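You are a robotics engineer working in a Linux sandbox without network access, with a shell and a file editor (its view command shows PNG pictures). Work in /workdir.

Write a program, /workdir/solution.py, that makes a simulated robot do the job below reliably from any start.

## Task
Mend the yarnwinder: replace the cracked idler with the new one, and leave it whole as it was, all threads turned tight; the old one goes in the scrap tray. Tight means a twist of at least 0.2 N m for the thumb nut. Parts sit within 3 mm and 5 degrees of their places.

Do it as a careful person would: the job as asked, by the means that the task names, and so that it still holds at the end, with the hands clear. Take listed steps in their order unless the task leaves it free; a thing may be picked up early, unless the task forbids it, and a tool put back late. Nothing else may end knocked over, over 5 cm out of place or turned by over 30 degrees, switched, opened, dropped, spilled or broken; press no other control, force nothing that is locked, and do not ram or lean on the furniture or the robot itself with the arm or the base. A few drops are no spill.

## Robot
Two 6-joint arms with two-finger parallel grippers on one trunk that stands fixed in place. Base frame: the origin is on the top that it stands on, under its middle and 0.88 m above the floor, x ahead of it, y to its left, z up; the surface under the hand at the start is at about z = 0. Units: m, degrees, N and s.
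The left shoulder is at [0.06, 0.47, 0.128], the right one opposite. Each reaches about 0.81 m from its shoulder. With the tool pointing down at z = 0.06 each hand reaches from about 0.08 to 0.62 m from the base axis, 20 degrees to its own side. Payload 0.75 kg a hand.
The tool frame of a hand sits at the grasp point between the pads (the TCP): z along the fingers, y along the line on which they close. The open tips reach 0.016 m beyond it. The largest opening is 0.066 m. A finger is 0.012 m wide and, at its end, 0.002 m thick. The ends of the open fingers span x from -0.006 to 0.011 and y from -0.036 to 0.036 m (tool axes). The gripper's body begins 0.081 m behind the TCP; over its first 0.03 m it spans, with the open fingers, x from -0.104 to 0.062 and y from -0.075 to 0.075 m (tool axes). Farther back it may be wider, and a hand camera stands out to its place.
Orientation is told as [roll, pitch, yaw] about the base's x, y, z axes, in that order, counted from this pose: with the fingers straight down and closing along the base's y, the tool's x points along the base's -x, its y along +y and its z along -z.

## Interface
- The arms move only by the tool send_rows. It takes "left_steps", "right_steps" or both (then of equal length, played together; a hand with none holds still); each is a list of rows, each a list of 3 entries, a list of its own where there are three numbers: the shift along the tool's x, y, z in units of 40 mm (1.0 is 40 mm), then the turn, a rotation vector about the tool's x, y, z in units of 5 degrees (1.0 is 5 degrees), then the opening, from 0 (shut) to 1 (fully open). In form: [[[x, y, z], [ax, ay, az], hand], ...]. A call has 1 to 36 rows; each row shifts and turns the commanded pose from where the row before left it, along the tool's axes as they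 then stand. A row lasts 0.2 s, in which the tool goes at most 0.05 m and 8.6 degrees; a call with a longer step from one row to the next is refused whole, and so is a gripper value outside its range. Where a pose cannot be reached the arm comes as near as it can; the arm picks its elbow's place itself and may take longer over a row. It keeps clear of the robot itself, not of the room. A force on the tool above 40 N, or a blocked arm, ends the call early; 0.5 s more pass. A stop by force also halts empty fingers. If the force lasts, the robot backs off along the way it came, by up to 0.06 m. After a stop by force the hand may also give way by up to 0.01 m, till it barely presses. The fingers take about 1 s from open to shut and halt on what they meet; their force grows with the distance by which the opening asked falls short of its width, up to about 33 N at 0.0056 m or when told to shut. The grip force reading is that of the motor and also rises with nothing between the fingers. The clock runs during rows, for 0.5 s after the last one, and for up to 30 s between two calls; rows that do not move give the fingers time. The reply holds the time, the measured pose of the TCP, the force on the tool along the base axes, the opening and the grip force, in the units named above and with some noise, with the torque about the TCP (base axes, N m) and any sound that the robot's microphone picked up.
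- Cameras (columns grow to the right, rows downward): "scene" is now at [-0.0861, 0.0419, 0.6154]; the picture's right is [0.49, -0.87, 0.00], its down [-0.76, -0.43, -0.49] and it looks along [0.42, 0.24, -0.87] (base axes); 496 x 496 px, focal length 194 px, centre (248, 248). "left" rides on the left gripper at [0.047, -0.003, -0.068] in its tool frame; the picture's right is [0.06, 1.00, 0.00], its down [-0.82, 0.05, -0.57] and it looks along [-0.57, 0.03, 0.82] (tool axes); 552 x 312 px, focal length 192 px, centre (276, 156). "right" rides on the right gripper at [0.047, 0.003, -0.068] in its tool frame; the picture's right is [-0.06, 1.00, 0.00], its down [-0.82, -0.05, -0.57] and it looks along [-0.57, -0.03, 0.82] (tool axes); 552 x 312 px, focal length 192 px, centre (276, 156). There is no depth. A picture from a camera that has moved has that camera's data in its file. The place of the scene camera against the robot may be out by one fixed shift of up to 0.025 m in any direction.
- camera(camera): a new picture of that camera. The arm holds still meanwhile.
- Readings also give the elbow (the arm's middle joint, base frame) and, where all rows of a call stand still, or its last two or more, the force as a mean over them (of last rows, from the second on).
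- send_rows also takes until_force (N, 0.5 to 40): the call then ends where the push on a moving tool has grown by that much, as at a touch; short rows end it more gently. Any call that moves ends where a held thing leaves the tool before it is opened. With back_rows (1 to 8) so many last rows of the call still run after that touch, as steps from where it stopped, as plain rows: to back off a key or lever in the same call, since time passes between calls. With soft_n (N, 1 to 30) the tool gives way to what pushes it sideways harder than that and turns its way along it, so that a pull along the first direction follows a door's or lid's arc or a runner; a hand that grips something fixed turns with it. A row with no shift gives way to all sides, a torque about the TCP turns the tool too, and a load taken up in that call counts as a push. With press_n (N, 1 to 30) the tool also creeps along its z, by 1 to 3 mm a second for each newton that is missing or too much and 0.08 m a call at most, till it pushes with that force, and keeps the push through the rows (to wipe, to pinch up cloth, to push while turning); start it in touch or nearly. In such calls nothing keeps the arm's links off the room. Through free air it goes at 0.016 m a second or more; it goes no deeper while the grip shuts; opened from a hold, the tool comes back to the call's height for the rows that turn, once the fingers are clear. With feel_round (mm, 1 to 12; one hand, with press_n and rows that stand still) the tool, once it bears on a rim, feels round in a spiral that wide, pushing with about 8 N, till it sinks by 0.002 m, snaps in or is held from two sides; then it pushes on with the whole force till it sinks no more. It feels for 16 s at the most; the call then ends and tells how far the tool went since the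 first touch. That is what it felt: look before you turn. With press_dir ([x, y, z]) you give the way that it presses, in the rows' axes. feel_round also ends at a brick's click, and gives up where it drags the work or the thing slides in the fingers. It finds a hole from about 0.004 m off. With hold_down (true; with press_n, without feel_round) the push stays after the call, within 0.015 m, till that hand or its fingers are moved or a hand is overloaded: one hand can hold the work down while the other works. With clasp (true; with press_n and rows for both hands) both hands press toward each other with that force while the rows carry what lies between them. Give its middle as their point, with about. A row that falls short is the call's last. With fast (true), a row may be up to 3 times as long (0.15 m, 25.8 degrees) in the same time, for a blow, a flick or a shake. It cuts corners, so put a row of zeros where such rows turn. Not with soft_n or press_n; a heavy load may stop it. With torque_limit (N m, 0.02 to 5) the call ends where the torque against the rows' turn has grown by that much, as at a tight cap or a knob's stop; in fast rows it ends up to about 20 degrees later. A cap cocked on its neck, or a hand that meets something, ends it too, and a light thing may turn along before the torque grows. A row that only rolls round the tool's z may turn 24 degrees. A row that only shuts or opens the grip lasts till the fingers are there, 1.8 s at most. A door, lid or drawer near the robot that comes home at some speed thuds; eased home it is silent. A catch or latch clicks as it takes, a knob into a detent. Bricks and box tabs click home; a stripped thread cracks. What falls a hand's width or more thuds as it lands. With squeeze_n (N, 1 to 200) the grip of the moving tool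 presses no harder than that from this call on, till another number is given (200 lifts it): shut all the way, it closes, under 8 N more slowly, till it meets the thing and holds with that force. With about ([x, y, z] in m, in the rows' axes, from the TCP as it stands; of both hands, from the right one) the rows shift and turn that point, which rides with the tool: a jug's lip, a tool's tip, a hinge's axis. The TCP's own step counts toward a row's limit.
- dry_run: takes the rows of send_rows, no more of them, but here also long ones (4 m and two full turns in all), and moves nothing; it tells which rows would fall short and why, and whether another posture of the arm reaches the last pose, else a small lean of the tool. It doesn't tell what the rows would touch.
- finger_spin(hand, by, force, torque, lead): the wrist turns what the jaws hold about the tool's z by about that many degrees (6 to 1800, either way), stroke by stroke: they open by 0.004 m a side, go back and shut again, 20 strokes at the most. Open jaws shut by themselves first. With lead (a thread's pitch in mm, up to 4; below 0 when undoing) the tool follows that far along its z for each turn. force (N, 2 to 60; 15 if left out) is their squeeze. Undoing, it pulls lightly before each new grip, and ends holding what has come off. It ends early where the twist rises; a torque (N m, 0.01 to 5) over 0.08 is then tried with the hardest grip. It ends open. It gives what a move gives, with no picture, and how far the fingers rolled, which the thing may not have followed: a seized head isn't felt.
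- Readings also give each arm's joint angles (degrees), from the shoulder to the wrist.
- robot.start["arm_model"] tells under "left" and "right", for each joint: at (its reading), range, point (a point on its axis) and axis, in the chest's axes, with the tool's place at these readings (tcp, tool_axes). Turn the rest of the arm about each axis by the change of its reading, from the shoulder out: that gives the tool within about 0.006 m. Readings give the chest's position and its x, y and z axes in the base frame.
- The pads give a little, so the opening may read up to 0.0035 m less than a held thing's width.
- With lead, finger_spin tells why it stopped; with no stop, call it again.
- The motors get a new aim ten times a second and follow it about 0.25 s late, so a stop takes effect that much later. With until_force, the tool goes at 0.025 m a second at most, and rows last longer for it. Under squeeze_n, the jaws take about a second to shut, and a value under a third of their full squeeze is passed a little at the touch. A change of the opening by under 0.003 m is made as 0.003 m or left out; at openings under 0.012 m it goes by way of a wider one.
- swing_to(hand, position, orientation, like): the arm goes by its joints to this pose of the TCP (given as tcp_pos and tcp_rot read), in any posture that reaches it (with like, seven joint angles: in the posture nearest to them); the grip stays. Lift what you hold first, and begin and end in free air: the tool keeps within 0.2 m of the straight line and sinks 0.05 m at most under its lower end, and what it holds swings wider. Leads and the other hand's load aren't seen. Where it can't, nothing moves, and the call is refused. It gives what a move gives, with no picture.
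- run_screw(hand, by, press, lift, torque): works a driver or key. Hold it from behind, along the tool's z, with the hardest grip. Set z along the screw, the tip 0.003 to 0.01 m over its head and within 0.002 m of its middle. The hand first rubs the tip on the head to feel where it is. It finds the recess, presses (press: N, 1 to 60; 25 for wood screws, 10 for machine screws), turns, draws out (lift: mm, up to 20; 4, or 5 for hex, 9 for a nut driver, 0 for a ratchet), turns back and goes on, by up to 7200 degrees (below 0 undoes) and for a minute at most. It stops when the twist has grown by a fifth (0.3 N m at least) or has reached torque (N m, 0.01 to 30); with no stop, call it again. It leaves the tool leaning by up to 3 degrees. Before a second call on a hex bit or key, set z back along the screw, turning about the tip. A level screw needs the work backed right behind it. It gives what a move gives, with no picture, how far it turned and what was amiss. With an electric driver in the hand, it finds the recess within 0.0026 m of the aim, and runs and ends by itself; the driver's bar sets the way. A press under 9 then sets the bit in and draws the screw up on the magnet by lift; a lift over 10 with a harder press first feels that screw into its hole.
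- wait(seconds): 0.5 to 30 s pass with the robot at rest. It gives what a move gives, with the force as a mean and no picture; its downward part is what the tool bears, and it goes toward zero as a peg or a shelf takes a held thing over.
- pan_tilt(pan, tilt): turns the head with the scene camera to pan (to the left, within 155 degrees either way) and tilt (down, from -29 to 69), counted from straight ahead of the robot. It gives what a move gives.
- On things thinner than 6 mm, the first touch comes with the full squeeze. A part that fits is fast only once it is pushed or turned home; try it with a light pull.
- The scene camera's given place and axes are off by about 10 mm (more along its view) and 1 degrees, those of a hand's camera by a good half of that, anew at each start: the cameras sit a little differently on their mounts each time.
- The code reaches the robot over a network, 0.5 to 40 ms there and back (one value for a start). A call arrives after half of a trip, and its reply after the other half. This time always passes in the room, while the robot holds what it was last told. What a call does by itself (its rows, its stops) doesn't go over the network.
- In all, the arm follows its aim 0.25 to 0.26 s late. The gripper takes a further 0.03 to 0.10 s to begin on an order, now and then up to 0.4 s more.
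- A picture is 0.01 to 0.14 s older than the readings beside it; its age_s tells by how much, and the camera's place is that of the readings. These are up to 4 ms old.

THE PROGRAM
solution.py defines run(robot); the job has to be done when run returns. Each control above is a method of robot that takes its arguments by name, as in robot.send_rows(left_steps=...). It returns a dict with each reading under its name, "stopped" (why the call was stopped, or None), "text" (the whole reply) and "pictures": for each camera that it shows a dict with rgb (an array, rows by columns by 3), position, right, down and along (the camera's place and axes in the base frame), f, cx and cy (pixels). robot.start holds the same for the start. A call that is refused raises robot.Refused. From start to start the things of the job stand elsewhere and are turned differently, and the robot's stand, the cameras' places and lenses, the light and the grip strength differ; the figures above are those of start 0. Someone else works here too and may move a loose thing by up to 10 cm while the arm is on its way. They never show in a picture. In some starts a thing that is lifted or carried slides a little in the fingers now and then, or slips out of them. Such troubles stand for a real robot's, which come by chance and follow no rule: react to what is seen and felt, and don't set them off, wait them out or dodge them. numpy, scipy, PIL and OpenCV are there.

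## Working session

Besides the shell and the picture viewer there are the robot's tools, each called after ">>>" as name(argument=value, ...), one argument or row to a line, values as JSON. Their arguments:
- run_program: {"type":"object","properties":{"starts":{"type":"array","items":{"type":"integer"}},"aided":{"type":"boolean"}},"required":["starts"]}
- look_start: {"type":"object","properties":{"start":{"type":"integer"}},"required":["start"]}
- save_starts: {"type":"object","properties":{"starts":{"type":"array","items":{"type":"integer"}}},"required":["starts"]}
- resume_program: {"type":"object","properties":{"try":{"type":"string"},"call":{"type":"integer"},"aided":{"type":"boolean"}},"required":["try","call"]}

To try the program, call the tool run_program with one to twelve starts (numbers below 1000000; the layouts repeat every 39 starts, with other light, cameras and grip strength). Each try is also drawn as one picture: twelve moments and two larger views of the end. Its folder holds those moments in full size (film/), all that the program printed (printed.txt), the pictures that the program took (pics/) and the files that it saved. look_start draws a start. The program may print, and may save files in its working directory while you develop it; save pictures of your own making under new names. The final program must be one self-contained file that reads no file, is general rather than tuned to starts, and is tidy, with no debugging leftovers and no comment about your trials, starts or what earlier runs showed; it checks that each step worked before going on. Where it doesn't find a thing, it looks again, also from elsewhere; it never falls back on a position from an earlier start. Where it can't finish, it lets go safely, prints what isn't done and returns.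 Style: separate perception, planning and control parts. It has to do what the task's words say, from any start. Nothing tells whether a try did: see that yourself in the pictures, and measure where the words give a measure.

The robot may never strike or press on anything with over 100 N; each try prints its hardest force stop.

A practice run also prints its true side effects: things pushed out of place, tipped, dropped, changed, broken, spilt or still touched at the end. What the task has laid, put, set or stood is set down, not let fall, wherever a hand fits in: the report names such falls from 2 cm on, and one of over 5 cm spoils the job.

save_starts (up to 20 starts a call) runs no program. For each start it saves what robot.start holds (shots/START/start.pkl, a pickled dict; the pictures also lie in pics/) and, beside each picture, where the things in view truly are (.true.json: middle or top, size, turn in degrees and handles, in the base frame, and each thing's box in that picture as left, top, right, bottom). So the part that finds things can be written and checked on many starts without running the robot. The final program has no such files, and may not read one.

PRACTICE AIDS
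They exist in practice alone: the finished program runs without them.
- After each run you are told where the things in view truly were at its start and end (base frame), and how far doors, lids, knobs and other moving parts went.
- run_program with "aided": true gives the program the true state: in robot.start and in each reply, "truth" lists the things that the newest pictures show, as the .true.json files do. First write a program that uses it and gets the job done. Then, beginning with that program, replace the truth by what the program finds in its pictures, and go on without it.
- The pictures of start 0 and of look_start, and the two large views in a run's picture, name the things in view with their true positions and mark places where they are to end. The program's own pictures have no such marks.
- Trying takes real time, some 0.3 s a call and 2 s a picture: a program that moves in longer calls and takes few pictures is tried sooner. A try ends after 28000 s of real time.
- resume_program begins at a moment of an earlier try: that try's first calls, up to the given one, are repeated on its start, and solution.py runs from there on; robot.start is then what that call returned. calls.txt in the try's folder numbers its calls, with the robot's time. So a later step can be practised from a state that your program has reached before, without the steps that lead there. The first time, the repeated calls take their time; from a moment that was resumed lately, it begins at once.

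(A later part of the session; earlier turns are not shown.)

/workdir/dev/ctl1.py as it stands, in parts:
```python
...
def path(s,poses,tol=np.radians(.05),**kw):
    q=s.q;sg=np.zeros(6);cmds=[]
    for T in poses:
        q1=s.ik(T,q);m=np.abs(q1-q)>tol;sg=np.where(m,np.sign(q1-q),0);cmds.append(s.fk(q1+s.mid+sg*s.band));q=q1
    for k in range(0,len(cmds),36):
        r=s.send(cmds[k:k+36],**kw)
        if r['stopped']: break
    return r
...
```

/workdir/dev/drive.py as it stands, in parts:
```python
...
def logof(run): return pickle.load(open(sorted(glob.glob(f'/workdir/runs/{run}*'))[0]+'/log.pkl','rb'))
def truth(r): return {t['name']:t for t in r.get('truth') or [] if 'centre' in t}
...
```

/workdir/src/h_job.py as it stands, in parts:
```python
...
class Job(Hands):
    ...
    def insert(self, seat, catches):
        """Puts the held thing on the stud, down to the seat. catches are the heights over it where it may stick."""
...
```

```bash
cd /workdir; awk '/STEP remove_nut/,0' runs/033_start2/trace.txt | cut -c1-230; echo; awk '/STEP remove_nut/,0' runs/033_start11/trace.txt | cut -c1-230 | head -60
```

```text
[16] STEP remove_nut clock None real 134
[16]   route to [ 295.    21.8  176.  -124.5    0. ] z 178 178 178 178 176 rows 25
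[18]   look base OK bas71/101 cov67/67 cra33/33 con28/42 nut26/27 old0/0 han151/158 ag [0.78] d [ 0.  -0.7 -0.7  0. ] tcp [ -0.9  -1.6 176.4  -0.1   0.2] nut 54.99 crank 0.3
[19]   route to [ 294.4   22.2  101.  -124.4    0. ] z 166 101 rows 7
[21]   look base OK bas66/84 cov62/62 cra34/34 con35/57 nut50/53 old0/0 han132/142 ag [0.76] d [ 0.1  0.2 -1.3  0.1] tcp [ 0.  -0.5 96.6  0.1  0.5] nut 55.01 crank 0.3
[21]   settle [-0.  -0.5  1.4  0.4  0.3 -0.1] droop [ 0.  -0.9 -0.7  0.   0.1  0.1]
[23]   look base OK bas70/87 cov67/68 cra27/27 con28/41 nut46/63 old0/0 han131/143 ag [0.67] d [0.1 0.3 0.1 0.1] tcp [-0.1 -0.4 72.3  0.   0.5] nut 55.03 crank 0.3
[28]   settle [ 0.   0.1  1.8 -0.1  0.1 -0. ] droop [ 0.  -1.4 -0.7  0.   0.1  0.1]
[34]   look base OK bas69/87 cov65/66 cra36/36 con23/41 nut51/63 old0/0 han130/142 ag [0.68] d [-0.2  0.2  0.1  0.4] tcp [ 0.6  0.5 77.4 -0.8  0.2] nut 56.29 crank 0.3
[35]   settle [-0.4 -0.4 -0.5 -0.   0.2  0.1] droop [ 0.  -1.4 -0.7  0.   0.1  0.1]
[41]   look base OK bas61/86 cov62/63 cra29/29 con33/47 nut50/62 old0/0 han130/141 ag [0.67] d [ 0.2 -0.3  0.1 -0.2] tcp [ 1.3  0.5 79.8 -0.4  0.3] nut 58.17 crank 0.3
[42]   settle [-0.3 -0.5 -0.6  0.1  0.1 -0.1] droop [ 0.  -1.4 -0.7  0.   0.1  0.1]
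[48]   look base OK bas60/85 cov60/63 cra28/28 con32/44 nut53/65 old0/0 han136/146 ag [0.7] d [-0.  -0.   0.  -0.2] tcp [ 1.4  1.  82.8 -0.2  0.4] nut 59.37 crank 0.4
[51]   settle [ 0.1 -0.3  1.4 -0.   0.  -0. ] droop [ 0.  -1.4 -0.8  0.   0.1  0. ]
[57]   look base OK bas61/86 cov64/65 cra38/39 con31/44 nut50/62 old0/0 han134/145 ag [0.72] d [ 0.   0.1 -0.1  0.1] tcp [ 1.6  0.9 81.4 -0.9  0.6] nut 60.37 crank 0.4
[62]   settle [-0.5 -0.7 -0.7  0.1  0.   0.1] droop [ 0.  -1.4 -0.8  0.   0.2  0. ]
[68]   look base OK bas60/86 cov64/66 cra32/32 con32/43 nut52/64 old0/0 han130/141 ag [0.75] d [-0.2 -0.1 -0.1  0.1] tcp [ 0.9 -0.  85.2 -0.6  0. ] nut 61.62 crank 0.4
[71]   settle [ 0.2 -0.7  0.7  0.1  0.   0.1] droop [ 0.  -1.4 -0.7  0.   0.2  0. ]
[77]   look base OK bas61/87 cov64/65 cra41/41 con28/43 nut55/66 old0/0 han132/144 ag [0.68] d [ 0.1  0.   0.  -0.1] tcp [ 0.4  0.7 85.1 -0.7  0.3] nut 62.77 crank 0.4
[78]   settle [ 0.  -0.2 -1.2 -0.1  0.  -0.1] droop [ 0.  -1.4 -0.7  0.   0.2  0. ]
[81]   push miss [ 0.9 -2.5  5.5] held z 68.2
[82]   load nut nut42/59 [ -0.5   0.2 -24.5  -0.    0.2] w 26.7
[82]   route to [ 174.5   79.8   44.5 -133.5    0.2] z 104 171 115 44 rows 7 14
[84] PRINT the arm was stopped: stopped in row 3 (left hand): the force on the tool passed its limit at 40 N (the readings are from after the stop); the commanded pose is now the measured one
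[85]   push miss [ 0.4  3.1 -2.6] held z 128.3
[85]   route to [ 174.5   79.8   44.5 -133.5    0.2] z 162 126 60 rows 2 14
[86] PRINT the arm was stopped: stopped in row 2 (left hand): the force on the tool passed its limit at 40 N (the readings are from after the stop); the commanded pose is now the measured one
[87]   push miss [-0.7  0.3 -3.1] held z 144.3
[87]   route to [ 174.5   79.8   44.5 -133.5    0.2] z 170 126 60 rows 2 14
[88] PRINT the arm was stopped: stopped in row 2 (left hand): the force on the tool passed its limit at 40 N (the readings are from after the stop); the commanded pose is now the measured one
[89] PRINT Stopped, because the arm was stopped: stopped in row 4 (left hand): the force on the tool passed its limit at 40 N (the readings are from after the stop); the commanded pose is now the measured one. Not done: remove nut
[89]   route to [ 174.5   79.8   44.5 -133.5    0.2] z 173 132 60 rows 2 14
[91]   push miss [-0.4  0.6  1.1] held z 102.2
[92]   push miss [0.3 0.8 0.5] held z 93.6
[93]   push miss [-0.6  0.9 -0.7] held z 86.2
[94]   push miss [ 0.3 -0.  -1.6] held z 79.7

[15] STEP remove_nut clock None real 131
[15]   route to [267.9  18.  176.  -84.1   0. ] z 272 272 272 264 198 rows 21 6
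[18]   look base OK bas63/105 cov72/72 cra11/11 con32/50 nut27/27 old0/0 han143/166 ag [0.76] d [ 0.5 -0.5 -0.9 -0.3] tcp [ -0.7  -0.2 167.3   0.2   1.1] nut 54.99 crank -0.1
[19]   route to [267.7  17.  101.  -84.4   0. ] z 156 rows 6
[21]   look base OK bas57/93 cov77/79 cra12/13 con29/51 nut55/56 old0/0 han142/160 ag [0.69] d [ 0.6 -0.4 -1.3 -0.1] tcp [-1.9 -0.2 96.3 -0.1  0.5] nut 55.01 crank -0.1
[26]   settle [-0.2  0.1 -0.6  0.1 -0.   0.1] droop [ 0.  -1.1 -0.4  0.  -0.   0. ]
[28]   look base OK bas71/91 cov81/81 cra12/12 con27/41 nut66/70 old0/0 han145/162 ag [0.62] d [ 0.2 -0.1  0.8  0. ] tcp [-0.3  0.7 73.4 -0.2  0.3] nut 55.03 crank -0.1
[33]   settle [ 0.8 -0.1  1.5  0.2  0.3 -0.2] droop [ 0.  -1.6 -0.3  0.  -0.   0. ]
[39]   look base OK bas59/88 cov75/80 cra11/11 con25/44 nut67/71 old0/0 han144/160 ag [0.67] d [ 0.2 -0.   0.5  1. ] tcp [ 0.2 -0.1 77.1 -1.6  0.1] nut 56.57 crank -0.1
[43]   settle [ 0.2  0.  -0.2  0.1  0.1 -0.1] droop [ 0.  -1.6 -0.4  0.  -0.   0.1]
[49]   look base OK bas59/87 cov79/79 cra11/11 con29/45 nut67/71 old0/0 han145/162 ag [0.64] d [-0.2 -0.   0.2  0.6] tcp [ 0.1 -0.1 80.2 -1.1  0.1] nut 57.95 crank -0.0
[50]   settle [-0.2 -0.1 -1.2 -0.  -0.1 -0.1] droop [ 0.  -1.6 -0.4  0.  -0.   0.1]
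[56]   look base OK bas62/90 cov76/78 cra11/11 con28/46 nut69/72 old0/0 han146/162 ag [0.7] d [-0.3 -0.2 -0.  -0.5] tcp [ 0.8 -0.1 83.1 -0.   0.3] nut 59.23 crank -0.0
[58]   settle [-0.2  0.2 -1.5 -0.  -0.1 -0.1] droop [ 0.  -1.6 -0.4  0.  -0.   0.1]
[64]   look base OK bas51/87 cov75/77 cra11/11 con31/49 nut70/72 old0/0 han146/161 ag [0.67] d [-0.1  0.1  0.  -0. ] tcp [ 0.8  0.  84.8 -0.4  0.4] nut 60.26 crank -0.0
[68]   settle [-0.5 -0.4 -0.6  0.1 -0.   0. ] droop [ 0.  -1.4 -0.4  0.  -0.  -0. ]
[74]   look base OK bas58/88 cov78/78 cra11/11 con25/45 nut68/73 old0/0 han143/160 ag [0.68] d [0.2 0.  0.  0.5] tcp [ 0.7 -0.1 83.7 -1.1  0.3] nut 61.52 crank -0.0
[75]   settle [-0.3 -0.1 -1.  -0.  -0.1  0.4] droop [ 0.  -1.4 -0.4  0.  -0.   0. ]
[81]   look base OK bas64/90 cov74/77 cra10/10 con28/48 nut70/73 old0/0 han144/161 ag [0.67] d [-0.2  0.2 -0.  -0.6] tcp [ 1.1  0.2 85.6 -0.4  0.4] nut 62.66 crank -0.0
[86]   settle [-0.2 -0.1  0.1 -0.  -0.  -0. ] droop [ 0.  -1.4 -0.3  0.  -0.   0. ]
[92]   look base OK bas59/87 cov77/77 cra10/10 con29/47 nut68/72 old0/0 han144/162 ag [0.68] d [ 0.3 -0.1  0.1  0.1] tcp [ 1.3  0.4 85.8 -0.9  0.3] nut 63.03 crank -0.0
[93]   settle [-0.2  0.  -0.7 -0.  -0.1 -0.1] droop [ 0.  -1.4 -0.3  0.  -0.   0. ]
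[96]   push miss [-0.4  0.1  0.9] held z 73.1
[97]   load nut nut56/64 [ -0.4  -0.1 -22.   -0.1   0.3] w 26.8
[97]   route to [115.  124.7  42.  -95.9   0.3] z 106 173 117 55 42 rows 7 18
[98] PRINT the nut slipped out of the fingers
[99]   route to [267.7  15.3 121.  -80.5   0. ] z 138 rows 3
[101]   look nut NO nut0/0 han146/166 ag [] d [0. 0. 0. 0.] tcp [  0.5  -0.1 126.5  -0.1   0.6]
[101]   look nut NO nut0/0 han146/166 ag [] d [0. 0. 0. 0.] tcp [-23.3  -2.3 126.5  14.9   0.6]
[101]   look nut NO nut0/0 han146/166 ag [] d [0. 0. 0. 0.] tcp [-23.4  -1.8 126.5  14.9   0.6]
[101]   look nut NO nut0/0 han146/166 ag [] d [0. 0. 0. 0.] tcp [ -2.   23.9 126.5 -80.6   0.6]
[101]   look nut NO nut0/0 han146/166 ag [] d [0. 0. 0. 0.] tcp [ -1.   24.9 126.5 -80.6   0.6]
[101]   route to [246.9  60.7 240.  -65.5   0. ] z 138 204 240 rows 10 5
[104]   look nut NO nut0/0 han144/166 ag [] d [0. 0. 0. 0.] tcp [-51.  -13.9 244.5  15.    0.8]
[104]   look nut NO nut0/0 han144/166 ag [] d [0. 0. 0. 0.] tcp [-66.1 -39.6 244.5  30.    0.8]
[104]   look nut NO nut0/0 han144/166 ag [] d [0. 0. 0. 0.] tcp [-67.5 -39.8 244.5  30.    0.8]
[104]   look nut NO nut0/0 han144/166 ag [] d [0. 0. 0. 0.] tcp [-33.2  71.  244.5 -65.5   0.8]
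[104]   look nut NO nut0/0 han144/166 ag [] d [0. 0. 0. 0.] tcp [-31.7  71.  244.5 -65.5   0.8]
[104]   look nut NO nut0/0 han144/166 ag [] d [0. 0. 0. 0.] tcp [-32.   69.8 244.5 -65.5   0.8]
[104]   look nut NO nut0/0 han144/166 ag [] d [0. 0. 0. 0.] tcp [-32.   70.8 244.5 -65.5   0.8]
[104]   route to [217.8  11.3 240.    4.5   0. ] z 244 244 244 244 rows 21
[106]   look nut NO nut0/0 han124/158 ag [] d [0. 0. 0. 0.] tcp [ -6.1 -50.6 248.   84.7   0.8]
[106]   look nut NO nut0/0 han124/158 ag [] d [0. 0. 0. 0.] tcp [ 12.6 -75.5 248.   99.7   0.8]
[106]   look nut NO nut0/0 han124/158 ag [] d [0. 0. 0. 0.] tcp [ 13.1 -75.5 248.   99.7   0.8]
[106]   look nut NO nut0/0 han124/158 ag [] d [0. 0. 0. 0.] tcp [-76.4  -5.9 248.    4.3   0.8]
[106]   look nut NO nut0/0 han124/158 ag [] d [0. 0. 0. 0.] tcp [-76.4  -5.4 248.    4.3   0.8]
[106]   look nut NO nut0/0 han124/158 ag [] d [0. 0. 0. 0.] tcp [-76.7  -5.7 248.    4.3   0.8]
[106]   look nut NO nut0/0 han124/158 ag [] d [0. 0. 0. 0.] tcp [-75.7  -5.7 248.    4.3   0.8]
[106]   route to [ 303.3   50.3  240.  -135.5    0. ] z 248 248 248 248 248 248 248 rows 40
[109]   look nut NO nut0/0 han119/158 ag [] d [0. 0. 0. 0.] tcp [-29.4  42.1 239.8 -54.9   0. ]
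[109]   look nut NO nut0/0 han119/158 ag [] d [0. 0. 0. 0.] tcp [-56.   50.5 239.8 -39.9   0. ]
[109]   look nut NO nut0/0 han119/158 ag [] d [0. 0. 0. 0.] tcp [-55.   50.6 239.8 -39.9   0. ]
[109]   look nut NO nut0/0 han119/158 ag [] d [0. 0. 0. 0.] tcp [  57.1   50.9  239.8 -135.3    0. ]
[109]   look nut NO nut0/0 han119/158 ag [] d [0. 0. 0. 0.] tcp [  56.6   49.9  239.8 -135.3    0. ]
[109]   look nut NO nut0/0 han119/158 ag [] d [0. 0. 0. 0.] tcp [  56.3   51.2  239.8 -135.3    0. ]
[109]   look nut NO nut0/0 han119/158 ag [] d [0. 0. 0. 0.] tcp [  56.3   51.2  239.8 -135.3    0. ]
[109]   route to [207.1 169.5 240.  -98.2   0. ] z 240 240 240 rows 13
[111]   look nut NO nut0/0 han147/159 ag [] d [0. 0. 0. 0.] tcp [-163.2  -34.1  243.4  -18.1    0.9]
[111]   look nut NO nut0/0 han147/159 ag [] d [0. 0. 0. 0.] tcp [-199.5  -91.1  243.4   -3.1    0.9]
[111]   look nut NO nut0/0 han147/159 ag [] d [0. 0. 0. 0.] tcp [-198.5  -91.   243.4   -3.1    0.9]
```

```bash
cd /workdir; cat t12.py; python3 t12.py 033_start2 78 96 "thumb nut" 2>&1 | cut -c1-260; python3 t12.py 033_start11 93 99 "thumb nut" | cut -c1-260; ls -la runs/*/log.pkl
```

```text
import sys; sys.path.insert(0,'dev')
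from drive import *
# t12 RUN from to name : readings and truth
L=logof(sys.argv[1])
for k in range(int(sys.argv[2]),int(sys.argv[3])+1):
    n,a,r=L[k];t=truth(r)
    print(k,n,len(a.get('left_steps',[])),(1000*np.array(r['left_tcp_pos'])).round(1) if 'left_tcp_pos' in r else '',r.get('left_width'),r.get('left_grasp_force'),r.get('left_ft_force'),*[(x[:9],(1000*np.array(t[x]['centre'])).round(1).tolist(),t[x]['yaw']) for x in sys.argv[4:] if x in t])
78 send_rows 1 [298.8  16.5  83.2] 0.0357 0.1 [-4.5, 8.6, 0.8] ('thumb nut', [304.0, 25.0, 69.0], -131.0)
79 send_rows 1 [298.8  16.4  85.1] 0.0357 0.0 [-6.9, 11.7, -6.0] ('thumb nut', [304.0, 25.0, 69.0], -131.0)
80 send_rows 4 [298.8  15.9  85.3] 0.0267 33.1 [5.2, -8.5, 3.4] ('thumb nut', [304.0, 25.0, 69.0], -131.0)
81 send_rows 4 [297.2  18.   90.6] 0.0267 32.9 [-8.9, 17.7, -21.1] ('thumb nut', [303.0, 28.0, 75.0], -131.0)
82 camera 0  None None None ('thumb nut', [303.0, 28.0, 75.0], -131.0)
83 send_rows 7 [296.5  18.2 149.7] 0.0264 32.9 [-2.7, 6.4, -25.2] ('thumb nut', [302.0, 29.0, 133.0], -132.0)
84 send_rows 14 [287.8  22.9 117.7] 0.0261 33.3 [-12.6, 24.6, -22.5] ('thumb nut', [293.0, 34.0, 100.0], -138.0)
85 send_rows 4 [290.8  21.1 150.1] 0.0261 33.4 [-0.6, -0.3, -25.9] ('thumb nut', [296.0, 32.0, 132.0], -138.0)
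86 send_rows 2 [291.7  21.1 133. ] 0.0261 33.2 [-9.2, 19.3, -20.4] ('thumb nut', [297.0, 32.0, 115.0], -138.0)
87 send_rows 4 [291.8  19.9 166.1] 0.0261 33.3 [-9.2, 19.1, -25.6] ('thumb nut', [297.0, 31.0, 148.0], -138.0)
88 send_rows 2 [291.7  19.4 136.3] 0.0261 33.2 [-12.0, 25.3, -23.0] ('thumb nut', [297.0, 31.0, 118.0], -138.0)
89 send_rows 4 [291.9  17.2 167.2] 0.0261 32.9 [0.1, -2.4, -9.3] ('thumb nut', [297.0, 29.0, 149.0], -138.0)
90 send_rows 2 [292.2  17.7 132.7] 0.0261 32.4 [1.8, -1.9, -10.3] ('thumb nut', [297.0, 29.0, 115.0], -138.0)
91 send_rows 2 [292.4  17.2 123.5] 0.0261 32.9 [11.8, -23.4, -12.5] ('thumb nut', [297.0, 29.0, 105.0], -138.0)
92 send_rows 2 [293.2  17.1 115. ] 0.0261 33.0 [0.0, 0.2, -16.4] ('thumb nut', [298.0, 29.0, 97.0], -138.0)
93 send_rows 2 [293.6  16.1 107.6] 0.0261 33.1 [6.5, -10.8, -11.4] ('thumb nut', [299.0, 28.0, 89.0], -138.0)
94 send_rows 2 [293.8  16.2 101.2] 0.0261 33.1 [6.0, -11.9, -11.1] ('thumb nut', [299.0, 27.0, 83.0], -138.0)
95 send_rows 2 [295.   14.8 103.4] 0.0 25.8 [0.3, -2.6, 0.8] ('thumb nut', [299.0, 31.0, 69.0], -141.0)
96 send_rows 15 [294.   16.3 236.3] 0.0 25.9 [-12.8, 24.1, -12.5] ('thumb nut', [299.0, 31.0, 69.0], -141.0)
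93 send_rows 1 [277.9  16.   86.3] 0.0354 0.0 [1.4, -2.4, 4.7] ('thumb nut', [281.0, 21.0, 69.0], -85.0)
94 send_rows 1 [277.8  16.2  86.3] 0.0354 0.0 [-1.4, 4.2, -3.0] ('thumb nut', [281.0, 21.0, 69.0], -85.0)
95 send_rows 4 [277.9  15.9  86.3] 0.0268 33.2 [5.2, -10.9, 1.7] ('thumb nut', [282.0, 21.0, 69.0], -85.0)
96 send_rows 4 [278.   15.5  96.4] 0.0268 33.1 [-1.0, -0.5, -9.5] ('thumb nut', [282.0, 21.0, 79.0], -85.0)
97 camera 0  None None None ('thumb nut', [282.0, 21.0, 79.0], -85.0)
98 send_rows 7 [278.7  15.  147.7] 0.0 22.8 [6.2, -10.5, 5.2] ('thumb nut', [282.0, 22.0, 69.0], -84.0)
99 send_rows 4 [278.7  15.5 147.7] 0.0655 0.1 [-0.2, 0.4, -0.5] ('thumb nut', [282.0, 22.0, 69.0], -84.0)
-rw-r--r-- 1 agent agent  5766339 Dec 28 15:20 runs/004_start0/log.pkl
-rw-r--r-- 1 agent agent  3109543 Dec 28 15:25 runs/005_start0/log.pkl
-rw-r--r-- 1 agent agent 17065753 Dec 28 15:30 runs/006_start0/log.pkl
-rw-r--r-- 1 agent agent  7106943 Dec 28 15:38 runs/007_start0/log.pkl
-rw-r--r-- 1 agent agent  2220810 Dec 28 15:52 runs/008_start0/log.pkl
-rw-r--r-- 1 agent agent 10771855 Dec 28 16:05 runs/009_start0/log.pkl
-rw-r--r-- 1 agent agent  9381423 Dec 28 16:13 runs/010_start0/log.pkl
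-rw-r--r-- 1 agent agent  3901845 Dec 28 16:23 runs/011_start0/log.pkl
-rw-r--r-- 1 agent agent  6060635 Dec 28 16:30 runs/012_start0/log.pkl
-rw-r--r-- 1 agent agent  9052693 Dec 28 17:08 runs/013_start0/log.pkl
-rw-r--r-- 1 agent agent  4624728 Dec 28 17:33 runs/014_start0/log.pkl
-rw-r--r-- 1 agent agent  6306640 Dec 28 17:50 runs/015_start0/log.pkl
-rw-r--r-- 1 agent agent  5292221 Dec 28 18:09 runs/016_start0/log.pkl
-rw-r--r-- 1 agent agent  5053007 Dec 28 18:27 runs/017_start0/log.pkl
-rw-r--r-- 1 agent agent  1773531 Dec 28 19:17 runs/018_start0/log.pkl
-rw-r--r-- 1 agent agent  1623273 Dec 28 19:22 runs/019_start0/log.pkl
-rw-r--r-- 1 agent agent  6960227 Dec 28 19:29 runs/020_start0/log.pkl
-rw-r--r-- 1 agent agent  9317735 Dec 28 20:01 runs/021_start0/log.pkl
-rw-r--r-- 1 agent agent 14132832 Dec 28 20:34 runs/022_start0/log.pkl
-rw-r--r-- 1 agent agent 21386562 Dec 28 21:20 runs/023_start0/log.pkl
-rw-r--r-- 1 agent agent 22331132 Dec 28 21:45 runs/024_start0/log.pkl
-rw-r--r-- 1 agent agent 17542990 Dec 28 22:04 runs/025_start0/log.pkl
-rw-r--r-- 1 agent agent  6621432 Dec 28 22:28 runs/026_start0/log.pkl
-rw-r--r-- 1 agent agent  7586859 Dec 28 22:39 runs/027_start1/log.pkl
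-rw-r--r-- 1 agent agent  7587390 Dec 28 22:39 runs/027_start14/log.pkl
-rw-r--r-- 1 agent agent  7589963 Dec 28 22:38 runs/027_start22/log.pkl
-rw-r--r-- 1 agent agent  7589882 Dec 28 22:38 runs/027_start27/log.pkl
-rw-r--r-- 1 agent agent  7586931 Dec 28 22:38 runs/027_start31/log.pkl
-rw-r--r-- 1 agent agent  7586404 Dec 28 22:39 runs/027_start36/log.pkl
-rw-r--r-- 1 agent agent  7588253 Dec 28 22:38 runs/027_start5/log.pkl
-rw-r--r-- 1 agent agent  7584400 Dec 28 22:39 runs/027_start9/log.pkl
-rw-r--r-- 1 agent agent  4959103 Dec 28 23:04 runs/028_start0/log.pkl
-rw-r--r-- 1 agent agent 19644136 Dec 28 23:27 runs/029_start0/log.pkl
-rw-r--r-- 1 agent agent 10514286 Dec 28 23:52 runs/030_start0/log.pkl
-rw-r--r-- 1 agent agent 17345833 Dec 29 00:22 runs/031_start1/log.pkl
-rw-r--r-- 1 agent agent 35933779 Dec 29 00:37 runs/031_start14/log.pkl
-rw-r--r-- 1 agent agent 17391607 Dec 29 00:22 runs/031_start18/log.pkl
-rw-r--r-- 1 agent agent  1791052 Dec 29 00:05 runs/031_start2/log.pkl
-rw-r--r-- 1 agent agent 17925895 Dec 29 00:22 runs/031_start22/log.pkl
-rw-r--r-- 1 agent agent 17373828 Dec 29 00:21 runs/031_start27/log.pkl
-rw-r--r-- 1 agent agent 17376847 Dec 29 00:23 runs/031_start33/log.pkl
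-rw-r--r-- 1 agent agent 17392556 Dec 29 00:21 runs/031_start36/log.pkl
-rw-r--r-- 1 agent agent 17380690 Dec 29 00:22 runs/031_start5/log.pkl
-rw-r--r-- 1 agent agent 17381229 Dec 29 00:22 runs/031_start9/log.pkl
-rw-r--r-- 1 agent agent 14697714 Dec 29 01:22 runs/033_start11/log.pkl
-rw-r--r-- 1 agent agent 10481839 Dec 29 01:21 runs/033_start2/log.pkl
```

```bash
cd /workdir; python3 - <<'E'
import sys; sys.path.insert(0,'dev')
from drive import *
for run,ks in (('033_start11',[92,95,96,97,98,99]),('033_start2',[77,80,81,83,84,95,96])):
    L=logof(run)
    for k in ks:
        n,a,r=L[k];t=truth(r)
        print(k,n,[(x[:9],(1000*np.array(t[x]['centre'])).round(0).tolist()) for x in t])
        if k in (96,98,81,84,95): print('   ',r['text'][:900].replace('\n',' | '))
print([ (t['name'],{k:v for k,v in t.items() if k not in('name',)}) for t in L[80][2]['truth']])
E
```

```text
92 camera [('yarnwinde', [283.0, 11.0, 59.0]), ('new idler', [212.0, 275.0, 8.0]), ('wheel cov', [281.0, 27.0, 51.0]), ('thumb nut', [281.0, 21.0, 69.0]), ('winder cr', [271.0, 99.0, 87.0]), ('winding c', [288.0, -25.0, 99.0]), ('scrap tra', [343.0, 209.0, 14.0]), ('carded fa', [250.0, -190.0, 8.0]), ('yarnwinde', [530.0, 95.0, 133.0]), ('rolled ta', [390.0, -200.0, 9.0]), ('kitchen s', [300.0, -420.0, 9.0]), ('kitchen s', [214.0, -475.0, 19.0]), ('button bl', [614.0, -154.0, 9.0])]
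95 send_rows [('yarnwinde', [283.0, 11.0, 59.0]), ('new idler', [212.0, 275.0, 8.0]), ('wheel cov', [281.0, 27.0, 51.0]), ('thumb nut', [282.0, 21.0, 69.0]), ('winder cr', [271.0, 99.0, 87.0]), ('winding c', [288.0, -25.0, 99.0]), ('scrap tra', [343.0, 209.0, 14.0]), ('carded fa', [250.0, -190.0, 8.0]), ('yarnwinde', [530.0, 95.0, 133.0]), ('rolled ta', [390.0, -200.0, 9.0]), ('kitchen s', [300.0, -420.0, 9.0]), ('kitchen s', [214.0, -475.0, 19.0]), ('button bl', [614.0, -154.0, 9.0])]
    clock: 231.2 | left_tcp_pos: [0.2779, 0.0159, 0.0863] | left_tcp_rot: [0.1, -1.6, -81.1] | left_ft_force: [5.2, -10.9, 1.7] | left_mean force: [4.95, -8.84, 1.72] | left_torque: [0.38, 0.25, 0.0] | left_width: 0.0268 | left_grasp_force: 33.2 | left_joint angles: [64.2, 31.2, 0.0, 71.9, 0.4, 75.4, -17.1] | left_elbow: [0.1499, 0.284, 0.3541] | right_tcp_pos: [0.301, -0.4199, 0.3269] | right_tcp_rot: [-0.3, 0.5, -0.1] | right_ft_force: [-0.1, -0.1, 1.0] | right_mean force: [-0.04, 0.08, -0.06] | right_torque: [0.01, 0.01, -0.04] | right_width: 0.066 | right_grasp_force: 0.0 | right_joint angles: [11.9, -18.1, 0.0, 89.7, -0.2, 109.0, 11.8] | right_elbow: [0.0241, -0.4781, 0.432] | left joints allow a turn about the tool's z of: [150.0, -190.0] | chest position: [-0.0, -0.0, 0.1279] | chest axes: [[1.0, 0.0, 0.0], [0.0, 1.0, 0.0], [0.0, 0.0, 1.0]] | head pan, tilt: [12.5, 58.7]
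96 send_rows [('yarnwinde', [283.0, 11.0, 59.0]), ('new idler', [212.0, 275.0, 8.0]), ('wheel cov', [281.0, 27.0, 51.0]), ('thumb nut', [282.0, 21.0, 79.0]), ('winder cr', [271.0, 99.0, 87.0]), ('winding c', [288.0, -25.0, 99.0]), ('scrap tra', [343.0, 209.0, 14.0]), ('carded fa', [250.0, -190.0, 8.0]), ('yarnwinde', [530.0, 95.0, 133.0]), ('rolled ta', [390.0, -200.0, 9.0]), ('kitchen s', [300.0, -420.0, 9.0]), ('kitchen s', [214.0, -475.0, 19.0]), ('button bl', [614.0, -154.0, 9.0])]
    clock: 232.5 | left_tcp_pos: [0.278, 0.0155, 0.0964] | left_tcp_rot: [0.0, -1.4, -81.1] | left_ft_force: [-1.0, -0.5, -9.5] | left_torque: [-0.31, -0.29, 0.01] | left_width: 0.0268 | left_grasp_force: 33.1 | left_joint angles: [64.2, 31.0, 0.0, 70.2, 0.4, 77.5, -17.0] | left_elbow: [0.1502, 0.285, 0.354] | right_tcp_pos: [0.301, -0.4199, 0.3269] | right_tcp_rot: [-0.3, 0.5, -0.1] | right_ft_force: [0.3, 0.5, 0.6] | right_torque: [0.01, 0.02, 0.0] | right_width: 0.066 | right_grasp_force: 0.0 | right_joint angles: [11.9, -18.1, 0.0, 89.7, -0.2, 109.0, 11.8] | right_elbow: [0.0241, -0.4781, 0.432] | left joints allow a turn about the tool's z of: [150.0, -190.0] | chest position: [-0.0, -0.0, 0.1279] | chest axes: [[1.0, 0.0, 0.0], [0.0, 1.0, 0.0], [0.0, 0.0, 1.0]] | head pan, tilt: [12.5, 58.7]
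97 camera [('yarnwinde', [283.0, 11.0, 59.0]), ('new idler', [212.0, 275.0, 8.0]), ('wheel cov', [281.0, 27.0, 51.0]), ('thumb nut', [282.0, 21.0, 79.0]), ('winder cr', [271.0, 99.0, 87.0]), ('winding c', [288.0, -25.0, 99.0]), ('scrap tra', [343.0, 209.0, 14.0]), ('carded fa', [250.0, -190.0, 8.0]), ('yarnwinde', [530.0, 95.0, 133.0]), ('rolled ta', [390.0, -200.0, 9.0]), ('kitchen s', [300.0, -420.0, 9.0]), ('kitchen s', [214.0, -475.0, 19.0]), ('button bl', [614.0, -154.0, 9.0])]
98 send_rows [('yarnwinde', [283.0, 11.0, 59.0]), ('new idler', [212.0, 275.0, 8.0]), ('wheel cov', [281.0, 27.0, 51.0]), ('thumb nut', [282.0, 22.0, 69.0]), ('winder cr', [272.0, 99.0, 87.0]), ('winding c', [288.0, -25.0, 99.0]), ('scrap tra', [343.0, 209.0, 14.0]), ('carded fa', [250.0, -190.0, 8.0]), ('yarnwinde', [530.0, 95.0, 133.0]), ('rolled ta', [390.0, -200.0, 9.0]), ('kitchen s', [300.0, -420.0, 9.0]), ('kitchen s', [214.0, -475.0, 19.0]), ('button bl', [614.0, -154.0, 9.0])]
    clock: 234.9 | left_tcp_pos: [0.2787, 0.015, 0.1477] | left_tcp_rot: [0.0, -1.6, -81.1] | left_ft_force: [6.2, -10.5, 5.2] | left_torque: [0.32, 0.28, -0.02] | left_width: 0.0 | left_grasp_force: 22.8 | left_joint angles: [64.2, 29.6, 0.0, 62.7, 0.4, 86.2, -17.0] | left_elbow: [0.1469, 0.2901, 0.3599] | right_tcp_pos: [0.301, -0.4199, 0.3269] | right_tcp_rot: [-0.3, 0.5, -0.1] | right_ft_force: [-0.6, 0.3, 0.2] | right_torque: [0.02, 0.02, 0.0] | right_width: 0.066 | right_grasp_force: 0.0 | right_joint angles: [11.9, -18.1, 0.0, 89.7, -0.2, 109.0, 11.8] | right_elbow: [0.0241, -0.4781, 0.432] | left joints allow a turn about the tool's z of: [150.0, -190.0] | chest position: [-0.0, -0.0, 0.1279] | chest axes: [[1.0, 0.0, 0.0], [0.0, 1.0, 0.0], [0.0, 0.0, 1.0]] | head pan, tilt: [12.5, 58.7] | stopped in row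 5 (left hand): the held thing left the tool; the commanded pose is now the measured one
99 send_rows [('yarnwinde', [283.0, 11.0, 59.0]), ('new idler', [212.0, 275.0, 8.0]), ('wheel cov', [281.0, 27.0, 51.0]), ('thumb nut', [282.0, 22.0, 69.0]), ('winder cr', [272.0, 99.0, 87.0]), ('winding c', [288.0, -25.0, 99.0]), ('scrap tra', [343.0, 209.0, 14.0]), ('carded fa', [250.0, -190.0, 8.0]), ('yarnwinde', [530.0, 95.0, 133.0]), ('rolled ta', [390.0, -200.0, 9.0]), ('kitchen s', [300.0, -420.0, 9.0]), ('kitchen s', [214.0, -475.0, 19.0]), ('button bl', [614.0, -154.0, 9.0])]
77 camera [('yarnwinde', [298.0, 17.0, 59.0]), ('new idler', [221.0, 226.0, 8.0]), ('wheel cov', [307.0, 30.0, 51.0]), ('thumb nut', [304.0, 25.0, 69.0]), ('winder cr', [348.0, 90.0, 87.0]), ('winding c', [278.0, -13.0, 99.0]), ('scrap tra', [341.0, 211.0, 14.0]), ('yarnwinde', [530.0, 95.0, 133.0]), ('carded fa', [250.0, -190.0, 8.0]), ('rolled ta', [390.0, -200.0, 9.0]), ('kitchen s', [300.0, -420.0, 9.0]), ('kitchen s', [214.0, -475.0, 19.0]), ('button bl', [566.0, -200.0, 9.0]), ('bag seale', [393.0, -620.0, 85.0])]
80 send_rows [('yarnwinde', [298.0, 17.0, 59.0]), ('new idler', [221.0, 226.0, 8.0]), ('wheel cov', [307.0, 30.0, 51.0]), ('thumb nut', [304.0, 25.0, 69.0]), ('winder cr', [348.0, 90.0, 87.0]), ('winding c', [278.0, -13.0, 99.0]), ('scrap tra', [341.0, 211.0, 14.0]), ('yarnwinde', [530.0, 95.0, 133.0]), ('carded fa', [250.0, -190.0, 8.0]), ('rolled ta', [390.0, -200.0, 9.0]), ('kitchen s', [300.0, -420.0, 9.0]), ('kitchen s', [214.0, -475.0, 19.0]), ('bag seale', [393.0, -620.0, 85.0]), ('button bl', [566.0, -200.0, 9.0])]
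81 send_rows [('yarnwinde', [297.0, 19.0, 63.0]), ('new idler', [221.0, 226.0, 8.0]), ('wheel cov', [306.0, 33.0, 56.0]), ('thumb nut', [303.0, 28.0, 75.0]), ('winder cr', [346.0, 91.0, 95.0]), ('winding c', [276.0, -12.0, 102.0]), ('scrap tra', [341.0, 211.0, 14.0]), ('yarnwinde', [530.0, 95.0, 133.0]), ('carded fa', [250.0, -190.0, 8.0]), ('rolled ta', [390.0, -200.0, 9.0]), ('kitchen s', [300.0, -420.0, 9.0]), ('kitchen s', [214.0, -475.0, 19.0]), ('bag seale', [393.0, -620.0, 85.0]), ('button bl', [566.0, -200.0, 9.0])]
    clock: 207.2 | left_tcp_pos: [0.2972, 0.018, 0.0906] | left_tcp_rot: [1.3, -0.9, -122.2] | left_ft_force: [-8.9, 17.7, -21.1] | left_torque: [-0.42, -0.12, 0.04] | left_width: 0.0267 | left_grasp_force: 32.9 | left_joint angles: [62.3, 32.4, 0.0, 69.0, 0.1, 77.1, -60.0] | left_elbow: [0.1582, 0.283, 0.3491] | right_tcp_pos: [0.3007, -0.4199, 0.3268] | right_tcp_rot: [-0.2, 0.6, -0.2] | right_ft_force: [-0.1, -0.3, 0.1] | right_torque: [-0.01, -0.01, -0.04] | right_width: 0.0661 | right_grasp_force: 0.2 | right_joint angles: [11.8, -18.1, 0.0, 89.6, -0.1, 109.1, 12.0] | right_elbow: [0.0241, -0.477, 0.4323] | left joints allow a turn about the tool's z of: [110.0, -230.0] | chest position: [0.0001, 0.0, 0.128] | chest axes: [[1.0, 0.0, -0.0002], [0.0, 1.0, 0.0], [0.0002, 0.0, 1.0]] | head pan, tilt: [4.7, 53.4]
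83 send_rows [('yarnwinde', [297.0, 21.0, 122.0]), ('new idler', [221.0, 226.0, 8.0]), ('wheel cov', [306.0, 35.0, 115.0]), ('thumb nut', [302.0, 29.0, 133.0]), ('winder cr', [346.0, 89.0, 159.0]), ('winding c', [274.0, -13.0, 158.0]), ('scrap tra', [341.0, 211.0, 14.0]), ('yarnwinde', [530.0, 95.0, 133.0]), ('carded fa', [250.0, -190.0, 8.0]), ('rolled ta', [390.0, -200.0, 9.0]), ('kitchen s', [300.0, -420.0, 9.0]), ('kitchen s', [214.0, -475.0, 19.0]), ('bag seale', [393.0, -620.0, 85.0]), ('button bl', [566.0, -200.0, 9.0])]
84 send_rows [('yarnwinde', [287.0, 28.0, 88.0]), ('new idler', [221.0, 226.0, 8.0]), ('wheel cov', [297.0, 41.0, 82.0]), ('thumb nut', [293.0, 34.0, 100.0]), ('winder cr', [342.0, 90.0, 126.0]), ('winding c', [262.0, -7.0, 124.0]), ('scrap tra', [341.0, 211.0, 14.0]), ('yarnwinde', [530.0, 95.0, 133.0]), ('carded fa', [250.0, -190.0, 8.0]), ('rolled ta', [390.0, -200.0, 9.0]), ('kitchen s', [300.0, -420.0, 9.0]), ('kitchen s', [214.0, -475.0, 19.0]), ('bag seale', [393.0, -620.0, 85.0]), ('button bl', [566.0, -200.0, 9.0])]
    clock: 210.5 | left_tcp_pos: [0.2878, 0.0229, 0.1177] | left_tcp_rot: [-2.8, 1.5, -122.9] | left_ft_force: [-12.6, 24.6, -22.5] | left_torque: [-0.46, -0.2, 0.03] | left_width: 0.0261 | left_grasp_force: 33.3 | left_joint angles: [63.0, 33.2, 0.0, 62.3, 0.0, 87.6, -59.9] | left_elbow: [0.157, 0.279, 0.346] | right_tcp_pos: [0.3007, -0.4199, 0.3268] | right_tcp_rot: [-0.2, 0.6, -0.2] | right_ft_force: [0.3, -0.3, -0.2] | right_torque: [0.0, 0.04, -0.02] | right_width: 0.0661 | right_grasp_force: 0.0 | right_joint angles: [11.8, -18.1, 0.0, 89.6, -0.1, 109.1, 12.0] | right_elbow: [0.0241, -0.477, 0.4323] | left joints allow a turn about the tool's z of: [110.0, -230.0] | chest position: [0.0001, 0.0, 0.128] | chest axes: [[1.0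, 0.0, -0.0002], [0.0, 1.0, 0.0], [0.0002, 0.0, 1.0]] | head pan, tilt: [4.7, 53.4] | stops so far: 1, the hardest at 40 N | stopped in row 3 (left hand): the force on the tool passed its limit at 40 N (the rea
95 send_rows [('yarnwinde', [293.0, 23.0, 59.0]), ('new idler', [221.0, 226.0, 8.0]), ('wheel cov', [304.0, 35.0, 51.0]), ('thumb nut', [299.0, 31.0, 69.0]), ('winder cr', [351.0, 90.0, 87.0]), ('winding c', [269.0, -5.0, 99.0]), ('scrap tra', [341.0, 211.0, 14.0]), ('yarnwinde', [530.0, 95.0, 133.0]), ('carded fa', [250.0, -190.0, 8.0]), ('rolled ta', [390.0, -200.0, 9.0]), ('kitchen s', [300.0, -420.0, 9.0]), ('kitchen s', [214.0, -475.0, 19.0]), ('bag seale', [393.0, -620.0, 85.0]), ('button bl', [566.0, -200.0, 9.0])]
    clock: 224.8 | left_tcp_pos: [0.295, 0.0148, 0.1034] | left_tcp_rot: [-2.4, 1.3, -122.6] | left_ft_force: [0.3, -2.6, 0.8] | left_torque: [0.23, 0.08, -0.02] | left_width: 0.0 | left_grasp_force: 25.8 | left_joint angles: [62.7, 35.8, 0.0, 60.7, 0.0, 86.3, -60.0] | left_elbow: [0.163, 0.2708, 0.3369] | right_tcp_pos: [0.3007, -0.4199, 0.3268] | right_tcp_rot: [-0.2, 0.6, -0.2] | right_ft_force: [0.8, -1.2, 0.4] | right_torque: [0.01, 0.02, -0.04] | right_width: 0.0661 | right_grasp_force: 0.0 | right_joint angles: [11.8, -18.1, 0.0, 89.6, -0.1, 109.1, 12.0] | right_elbow: [0.0241, -0.477, 0.4323] | left joints allow a turn about the tool's z of: [110.0, -230.0] | chest position: [0.0001, 0.0, 0.128] | chest axes: [[1.0, 0.0, 0.0], [0.0, 1.0, 0.0], [0.0, 0.0, 1.0]] | head pan, tilt: [4.7, 53.4] | stops so far: 5, the hardest at 40 N | stopped in row 2 (left hand): the held thing left the tool; the commanded pose is now the measured
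96 send_rows [('yarnwinde', [293.0, 23.0, 59.0]), ('new idler', [221.0, 226.0, 8.0]), ('wheel cov', [304.0, 35.0, 51.0]), ('thumb nut', [299.0, 31.0, 69.0]), ('winder cr', [351.0, 90.0, 87.0]), ('winding c', [269.0, -5.0, 99.0]), ('yarnwinde', [530.0, 95.0, 133.0]), ('scrap tra', [341.0, 211.0, 14.0]), ('kitchen s', [300.0, -420.0, 9.0]), ('carded fa', [250.0, -190.0, 8.0]), ('kitchen s', [214.0, -475.0, 19.0]), ('bag seale', [393.0, -620.0, 85.0]), ('rolled ta', [390.0, -200.0, 9.0]), ('button bl', [566.0, -153.0, 9.0]), ('weaving f', [560.0, -476.0, 53.0])]
    clock: 228.3 | left_tcp_pos: [0.294, 0.0163, 0.2363] | left_tcp_rot: [-0.3, 0.2, -122.6] | left_ft_force: [-12.8, 24.1, -12.5] | left_torque: [-0.21, -0.15, 0.03] | left_width: 0.0 | left_grasp_force: 25.9 | left_joint angles: [62.7, 38.2, 0.0, 30.5, 0.0, 111.7, -60.0] | left_elbow: [0.166, 0.2639, 0.3271] | right_tcp_pos: [0.3007, -0.4199, 0.3268] | right_tcp_rot: [-0.2, 0.6, -0.2] | right_ft_force: [-0.7, -1.3, 0.0] | right_torque: [0.02, 0.0, -0.03] | right_width: 0.0661 | right_grasp_force: 0.0 | right_joint angles: [11.8, -18.1, 0.0, 89.6, -0.1, 109.1, 12.0] | right_elbow: [0.0241, -0.477, 0.4323] | left joints allow a turn about the tool's z of: [110.0, -230.0] | chest position: [0.0001, 0.0, 0.128] | chest axes: [[1.0, 0.0, 0.0], [0.0, 1.0, 0.0], [0.0, 0.0, 1.0]] | head pan, tilt: [4.7, 53.4] | stops so far: 5, the hardest at 40 N
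[('yarnwinder base', {'centre': [0.298, 0.017, 0.059], 'size': [0.24, 0.096, 0.117], 'yaw': -124.0, 'tilt': 0, 'foot_top_z': [0.0, 0.117]}), ('new idler', {'centre': [0.221, 0.226, 0.008], 'size': [0.054, 0.054, 0.016], 'yaw': -86.0, 'tilt': 0, 'foot_top_z': [0.0, 0.016]}), ('wheel cover', {'centre': [0.307, 0.03, 0.051], 'size': [0.192, 0.054, 0.009], 'yaw': -124.0, 'tilt': 0, 'foot_top_z': [0.046, 0.055]}), ('thumb nut', {'centre': [0.304, 0.025, 0.069], 'size': [0.028, 0.028, 0.014], 'yaw': -131.0, 'tilt': 0, 'foot_top_z': [0.062, 0.076]}), ('winder crank', {'centre': [0.348, 0.09, 0.087], 'size': [0.067, 0.022, 0.06], 'yaw': -124.0, 'tilt': 1, 'foot_top_z': [0.056, 0.117]}), ('winding cone', {'centre': [0.278, -0.013, 0.099], 'size': [0.048, 0.046, 0.084], 'yaw': -124.0, 'tilt': 0, 'foot_top_z': [0.057, 0.141]}), ('scrap tray', {'top': [0.341, 0.211, 0.004], 'size': [0.092, 0.067], 'yaw': 166.0}), ('scrap tray', {'centre': [0.341, 0.211, 0.014], 'size': [0.1, 0.075, 0.028], 'yaw': 166.0, 'tilt': 0, 'foot_top_z': [0.0, 0.028]}), ('yarnwinder leaflet', {'centre': [0.53, 0.095, 0.133], 'size': [0.42, 0.193, 0.265], 'yaw': -90.0, 'tilt': 0, 'foot_top_z': [0.0, 0.265]}), ('carded fat quarter', {'centre': [0.25, -0.19, 0.008], 'size': [0.14, 0.114, 0.016], 'yaw': 0.0, 'tilt': 0, 'foot_top_z': [0.0, 0.017]}), ('rolled tape measure', {'centre': [0.39, -0.2, 0.009], 'size': [0.048, 0.046, 0.018], 'yaw': 90.0, 'tilt': 0, 'foot_top_z': [0.0, 0.018]}), ('kitchen scale', {'centre': [0.3, -0.42, 0.009], 'size': [0.17, 0.22, 0.018], 'yaw': -90.0, 'tilt': 0, 'foot_top_z': [0.0, 0.018]}), ('kitchen scale tare button', {'centre': [0.214, -0.475, 0.019], 'handles': [[0.214, -0.475, 0.021]], 'moves': 'slides', 'axis': [0.0, 0.0, -1.0], 'now': -0.0, 'shut_open': [0.0, 0.002]}), ('bag sealer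 plug', {'centre': [0.393, -0.62, 0.085], 'size': [0.036, 0.04, 0.043], 'yaw': -90.0, 'tilt': 90, 'foot_top_z': [0.065, 0.105]}), ('button blank', {'centre': [0.566, -0.153, 0.009], 'size': [0.036, 0.036, 0.008], 'yaw': 90.0, 'tilt': 0, 'foot_top_z': [0.005, 0.013]}), ('button blank', {'centre': [0.566, -0.2, 0.009], 'size': [0.036, 0.036, 0.008], 'yaw': 90.0, 'tilt': 0, 'foot_top_z': [0.005, 0.013]})]
```

```bash
cd /workdir; awk '/STEP refit_nut/,/STEP scrap/' runs/033_start4/trace.txt | head -32 | cut -c1-200; echo; awk '/STEP refit_nut/,/STEP scrap/' runs/033_start13/trace.txt | head -24 | cut -c1-200; ls runs/033_start4; sed -n 225,232p runs/033_start4/calls.txt | cut -c1-250
```

```text
[213] STEP refit_nut clock None real 1613
[213]   route to [ 279.6   34.5  121.  -168.2    0. ] z 166 166 166 rows 13 4
[216]   look nut OK nut23/24 han145/151 ag [0.61] d [-0.4  0.5  0.4  0. ] tcp [  0.8  -1.3 118.2   0.1   0.2]
[217]   route to [ 280.    34.2   46.  -168.2    0. ] z 106 rows 6
[219]   look nut OK nut59/62 han147/155 ag [0.56] d [ 0.3 -0.2 -0.2 -0. ] tcp [ 0.5 -0.6 44.1 -0.1  0.6]
[219]   settle [-0.5 -0.6 -1.1  0.6 -0.2  0.1] droop [ 0.1 -1.3 -0.2  0.1 -0.   0.1]
[221]   look nut OK nut79/79 han160/162 ag [0.54] d [ 0.2 -0.1  0.1 -0. ] tcp [ 0.7 -1.  19.1  0.   0.1]
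[223]   settle [-0.2  0.3  0.4  0.  -0.1 -0. ] droop [ 0.1 -1.3 -0.3  0.1  0.   0.1]
[226]   push miss [0.4 0.7 2. ] held z 9.0
[227]   load nut nut61/61 [  0.6   0.  -29.4  -0.1   2.1] w 26.3
[227]   route to [ 221.2  154.   177.1 -157.9    2.1] z 37 69 151 rows 2 15
[228] PRINT the nut slipped out of the fingers
[229]   route to [ 278.8   32.8  121.  -168.4    0. ] z 44 110 rows 8
[231]   look nut OK nut23/23 han139/153 ag [0.61] d [ 3.4 13.8  0.3 -0.1] tcp [ -2.6 -12.4 128.9   0.5   1.3]
[232]   route to [ 278.8   19.7   46.  -169.1    0. ] z 130 70 rows 2 7
[235]   look nut OK nut55/55 han141/160 ag [0.57] d [ 0.1  0.1 -0.4 -0. ] tcp [-0.2  2.6 53.6  0.   1.1]
[240]   settle [-0.3  0.6  0.1 -0.2  0.   0. ] droop [ 0.1 -0.3 -0.4  0.1  0.2  0.1]
[242]   look nut OK nut68/70 han155/163 ag [0.52] d [ 0.3 -0.1  0.1 -0. ] tcp [-0.3  1.6 22.8 -0.   0.3]
[243]   settle [-0.5 -0.   1.   0.1  0.   0. ] droop [ 0.1 -0.3 -0.3  0.1  0.2  0.1]
[246]   push miss [0.1 1.  0.5] held z 10.5
[247]   load nut nut72/75 [  0.3  -0.  -20.1  -0.2   0.5] w 26.3
[247]   route to [ 220.3  154.1  167.4 -157.6    0.5] z 34 76 155 rows 16
[249]   load nut nut63/67 [  0.3  -0.1 -19.9  -0.2   0.5] w 26.3
[249]   look base OK bas64/69 cov56/57 cra8/8 con11/21 new0/0 han155/163 ag [0.75] d [-0.4 -0.1  0.1  0. ] tcp [  1.1  -0.8 169.9  -0.1   1.1] crank 1.1
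[249]   route to [ 220.7  154.   116.4 -157.6    0.5] z 159 rows 5
[251]   load nut nut62/70 [  0.2  -0.1 -20.   -0.2   0.6] w 26.3
[251]   look base OK bas68/75 cov68/68 cra10/10 con25/53 new0/0 han155/163 ag [0.67] d [ 0.2 -0.7 -0.4  0. ] tcp [ -0.1   0.  118.2   0.3   1. ] crank 1.1
[253]   load nut nut62/73 [  0.3  -0.1 -20.   -0.2   0.6] w 26.3
[253]   look base OK bas64/73 cov62/63 cra10/10 con25/47 new0/0 han155/163 ag [0.67] d [ 0.   0.4  0.1 -0. ] tcp [ 0.3 -0.1 94.7  0.5  0.8] crank 1.0
[258]   settle [-0.5  0.4 -0.2 -0.1 -0.   0.3] droop [ 0.1  0.1 -0.5  0.1  0.3 -0.1]
[259]   push miss [-0.1 -0.2 -2. ] held z 62.5
[260]   push miss [-0.1 -0.2 -2.2] held z 62.5

[283] STEP refit_nut clock None real 1914
[283]   route to [309.4  79.9 121.  -87.4   0. ] z 170 170 151 rows 11 5
[286]   look nut OK nut27/27 han150/161 ag [0.65] d [-0.8  0.8  0.5  0. ] tcp [ -0.4  -2.1 116.7   0.    0.7]
[287]   route to [309.8  80.7  46.  -87.3   0. ] z 104 rows 6
[289]   look nut NO nut0/58 han163/164 ag [] d [0. 0. 0. 0.] tcp [-1.   1.8 43.3  0.1  0.4]
[289] PRINT the nut is not where it was
[290]   push miss [-0.2  0.   3.3] held z 
[290]   route to [309.8  80.7 121.  -87.3   0. ] z 80 rows 5
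[292]   look nut NO nut0/27 han150/162 ag [] d [0. 0. 0. 0.] tcp [ -0.5   0.8 118.8   0.    0.4]
[292]   look nut NO nut0/31 han150/162 ag [] d [0. 0. 0. 0.] tcp [-14.8  35.  118.8  15.    0.4]
[292]   look nut NO nut0/31 han150/162 ag [] d [0. 0. 0. 0.] tcp [ -9.7  -9.5 118.8  15.    0.4]
[292]   look nut NO nut0/24 han150/162 ag [] d [0. 0. 0. 0.] tcp [ 24.3  -0.5 118.8 -87.3   0.4]
[292]   look nut NO nut0/25 han150/162 ag [] d [0. 0. 0. 0.] tcp [ 25.8  -1.5 118.8 -87.3   0.4]
[292]   route to [282.8 122.8 240.  -57.3   0. ] z 130 196 240 240 rows 11 9
[295]   look nut NO nut0/14 han147/158 ag [] d [0. 0. 0. 0.] tcp [-44.6 -24.5 238.4  29.6   0.3]
[295]   look nut OK nut19/19 han147/158 ag [0.51] d [-2.2 -1.1 -0.5  0. ] tcp [-133.8  -44.7  238.8   44.6    0.2]
[296]   route to [298.3 -16.4  46.  -63.9   0. ] z 239 239 171 101 rows 14 10
[299]   look nut OK nut58/59 han149/164 ag [0.66] d [-0.3  1.3  0.6 -0.1] tcp [-1.5 -1.  41.4 -0.   0.4]
[303]   settle [-0.5  0.1 -0.3  0.1 -0.1  0. ] droop [ 0.3 -0.4 -2.   0.   0.8  0.2]
[305]   look nut OK nut69/73 han154/164 ag [0.62] d [ 0.2 -0.1 -0.1  0. ] tcp [-0.7  0.3 18.5  0.   0.2]
[310]   settle [-0.3  0.3  1.5 -0.1 -0.   0. ] droop [ 0.3 -0.7 -2.   0.   0.9  0.2]
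[313]   push miss [0.1 0.  4.8] held z 6.2
[314]   load nut nut70/72 [ -1.4  -0.  -19.8   0.    0.6] w 26.7
[314]   route to [ 174.5   75.1  168.1 -104.4    0.6] z 34 78 153 168 rows 19
calls.txt
ck_fit_new_idler_141.pkl
ck_park_works_90.pkl
ck_refit_nut_213.pkl
ck_refit_works_172.pkl
ck_remove_nut_15.pkl
ck_remove_old_idler_117.pkl
ck_scrap_old_idler_347.pkl
ck_set_crank_209.pkl
ck_set_crank_375.pkl
ck_survey_0.pkl
film.png
printed.txt
solution.py
src.py
trace.txt
225 414.1 s send_rows
226 415.5 s send_rows
227 415.5 s camera
228 416.5 s send_rows
229 418.6 s send_rows
230 420.7 s send_rows
231 420.7 s camera
232 422.1 s send_rows
```

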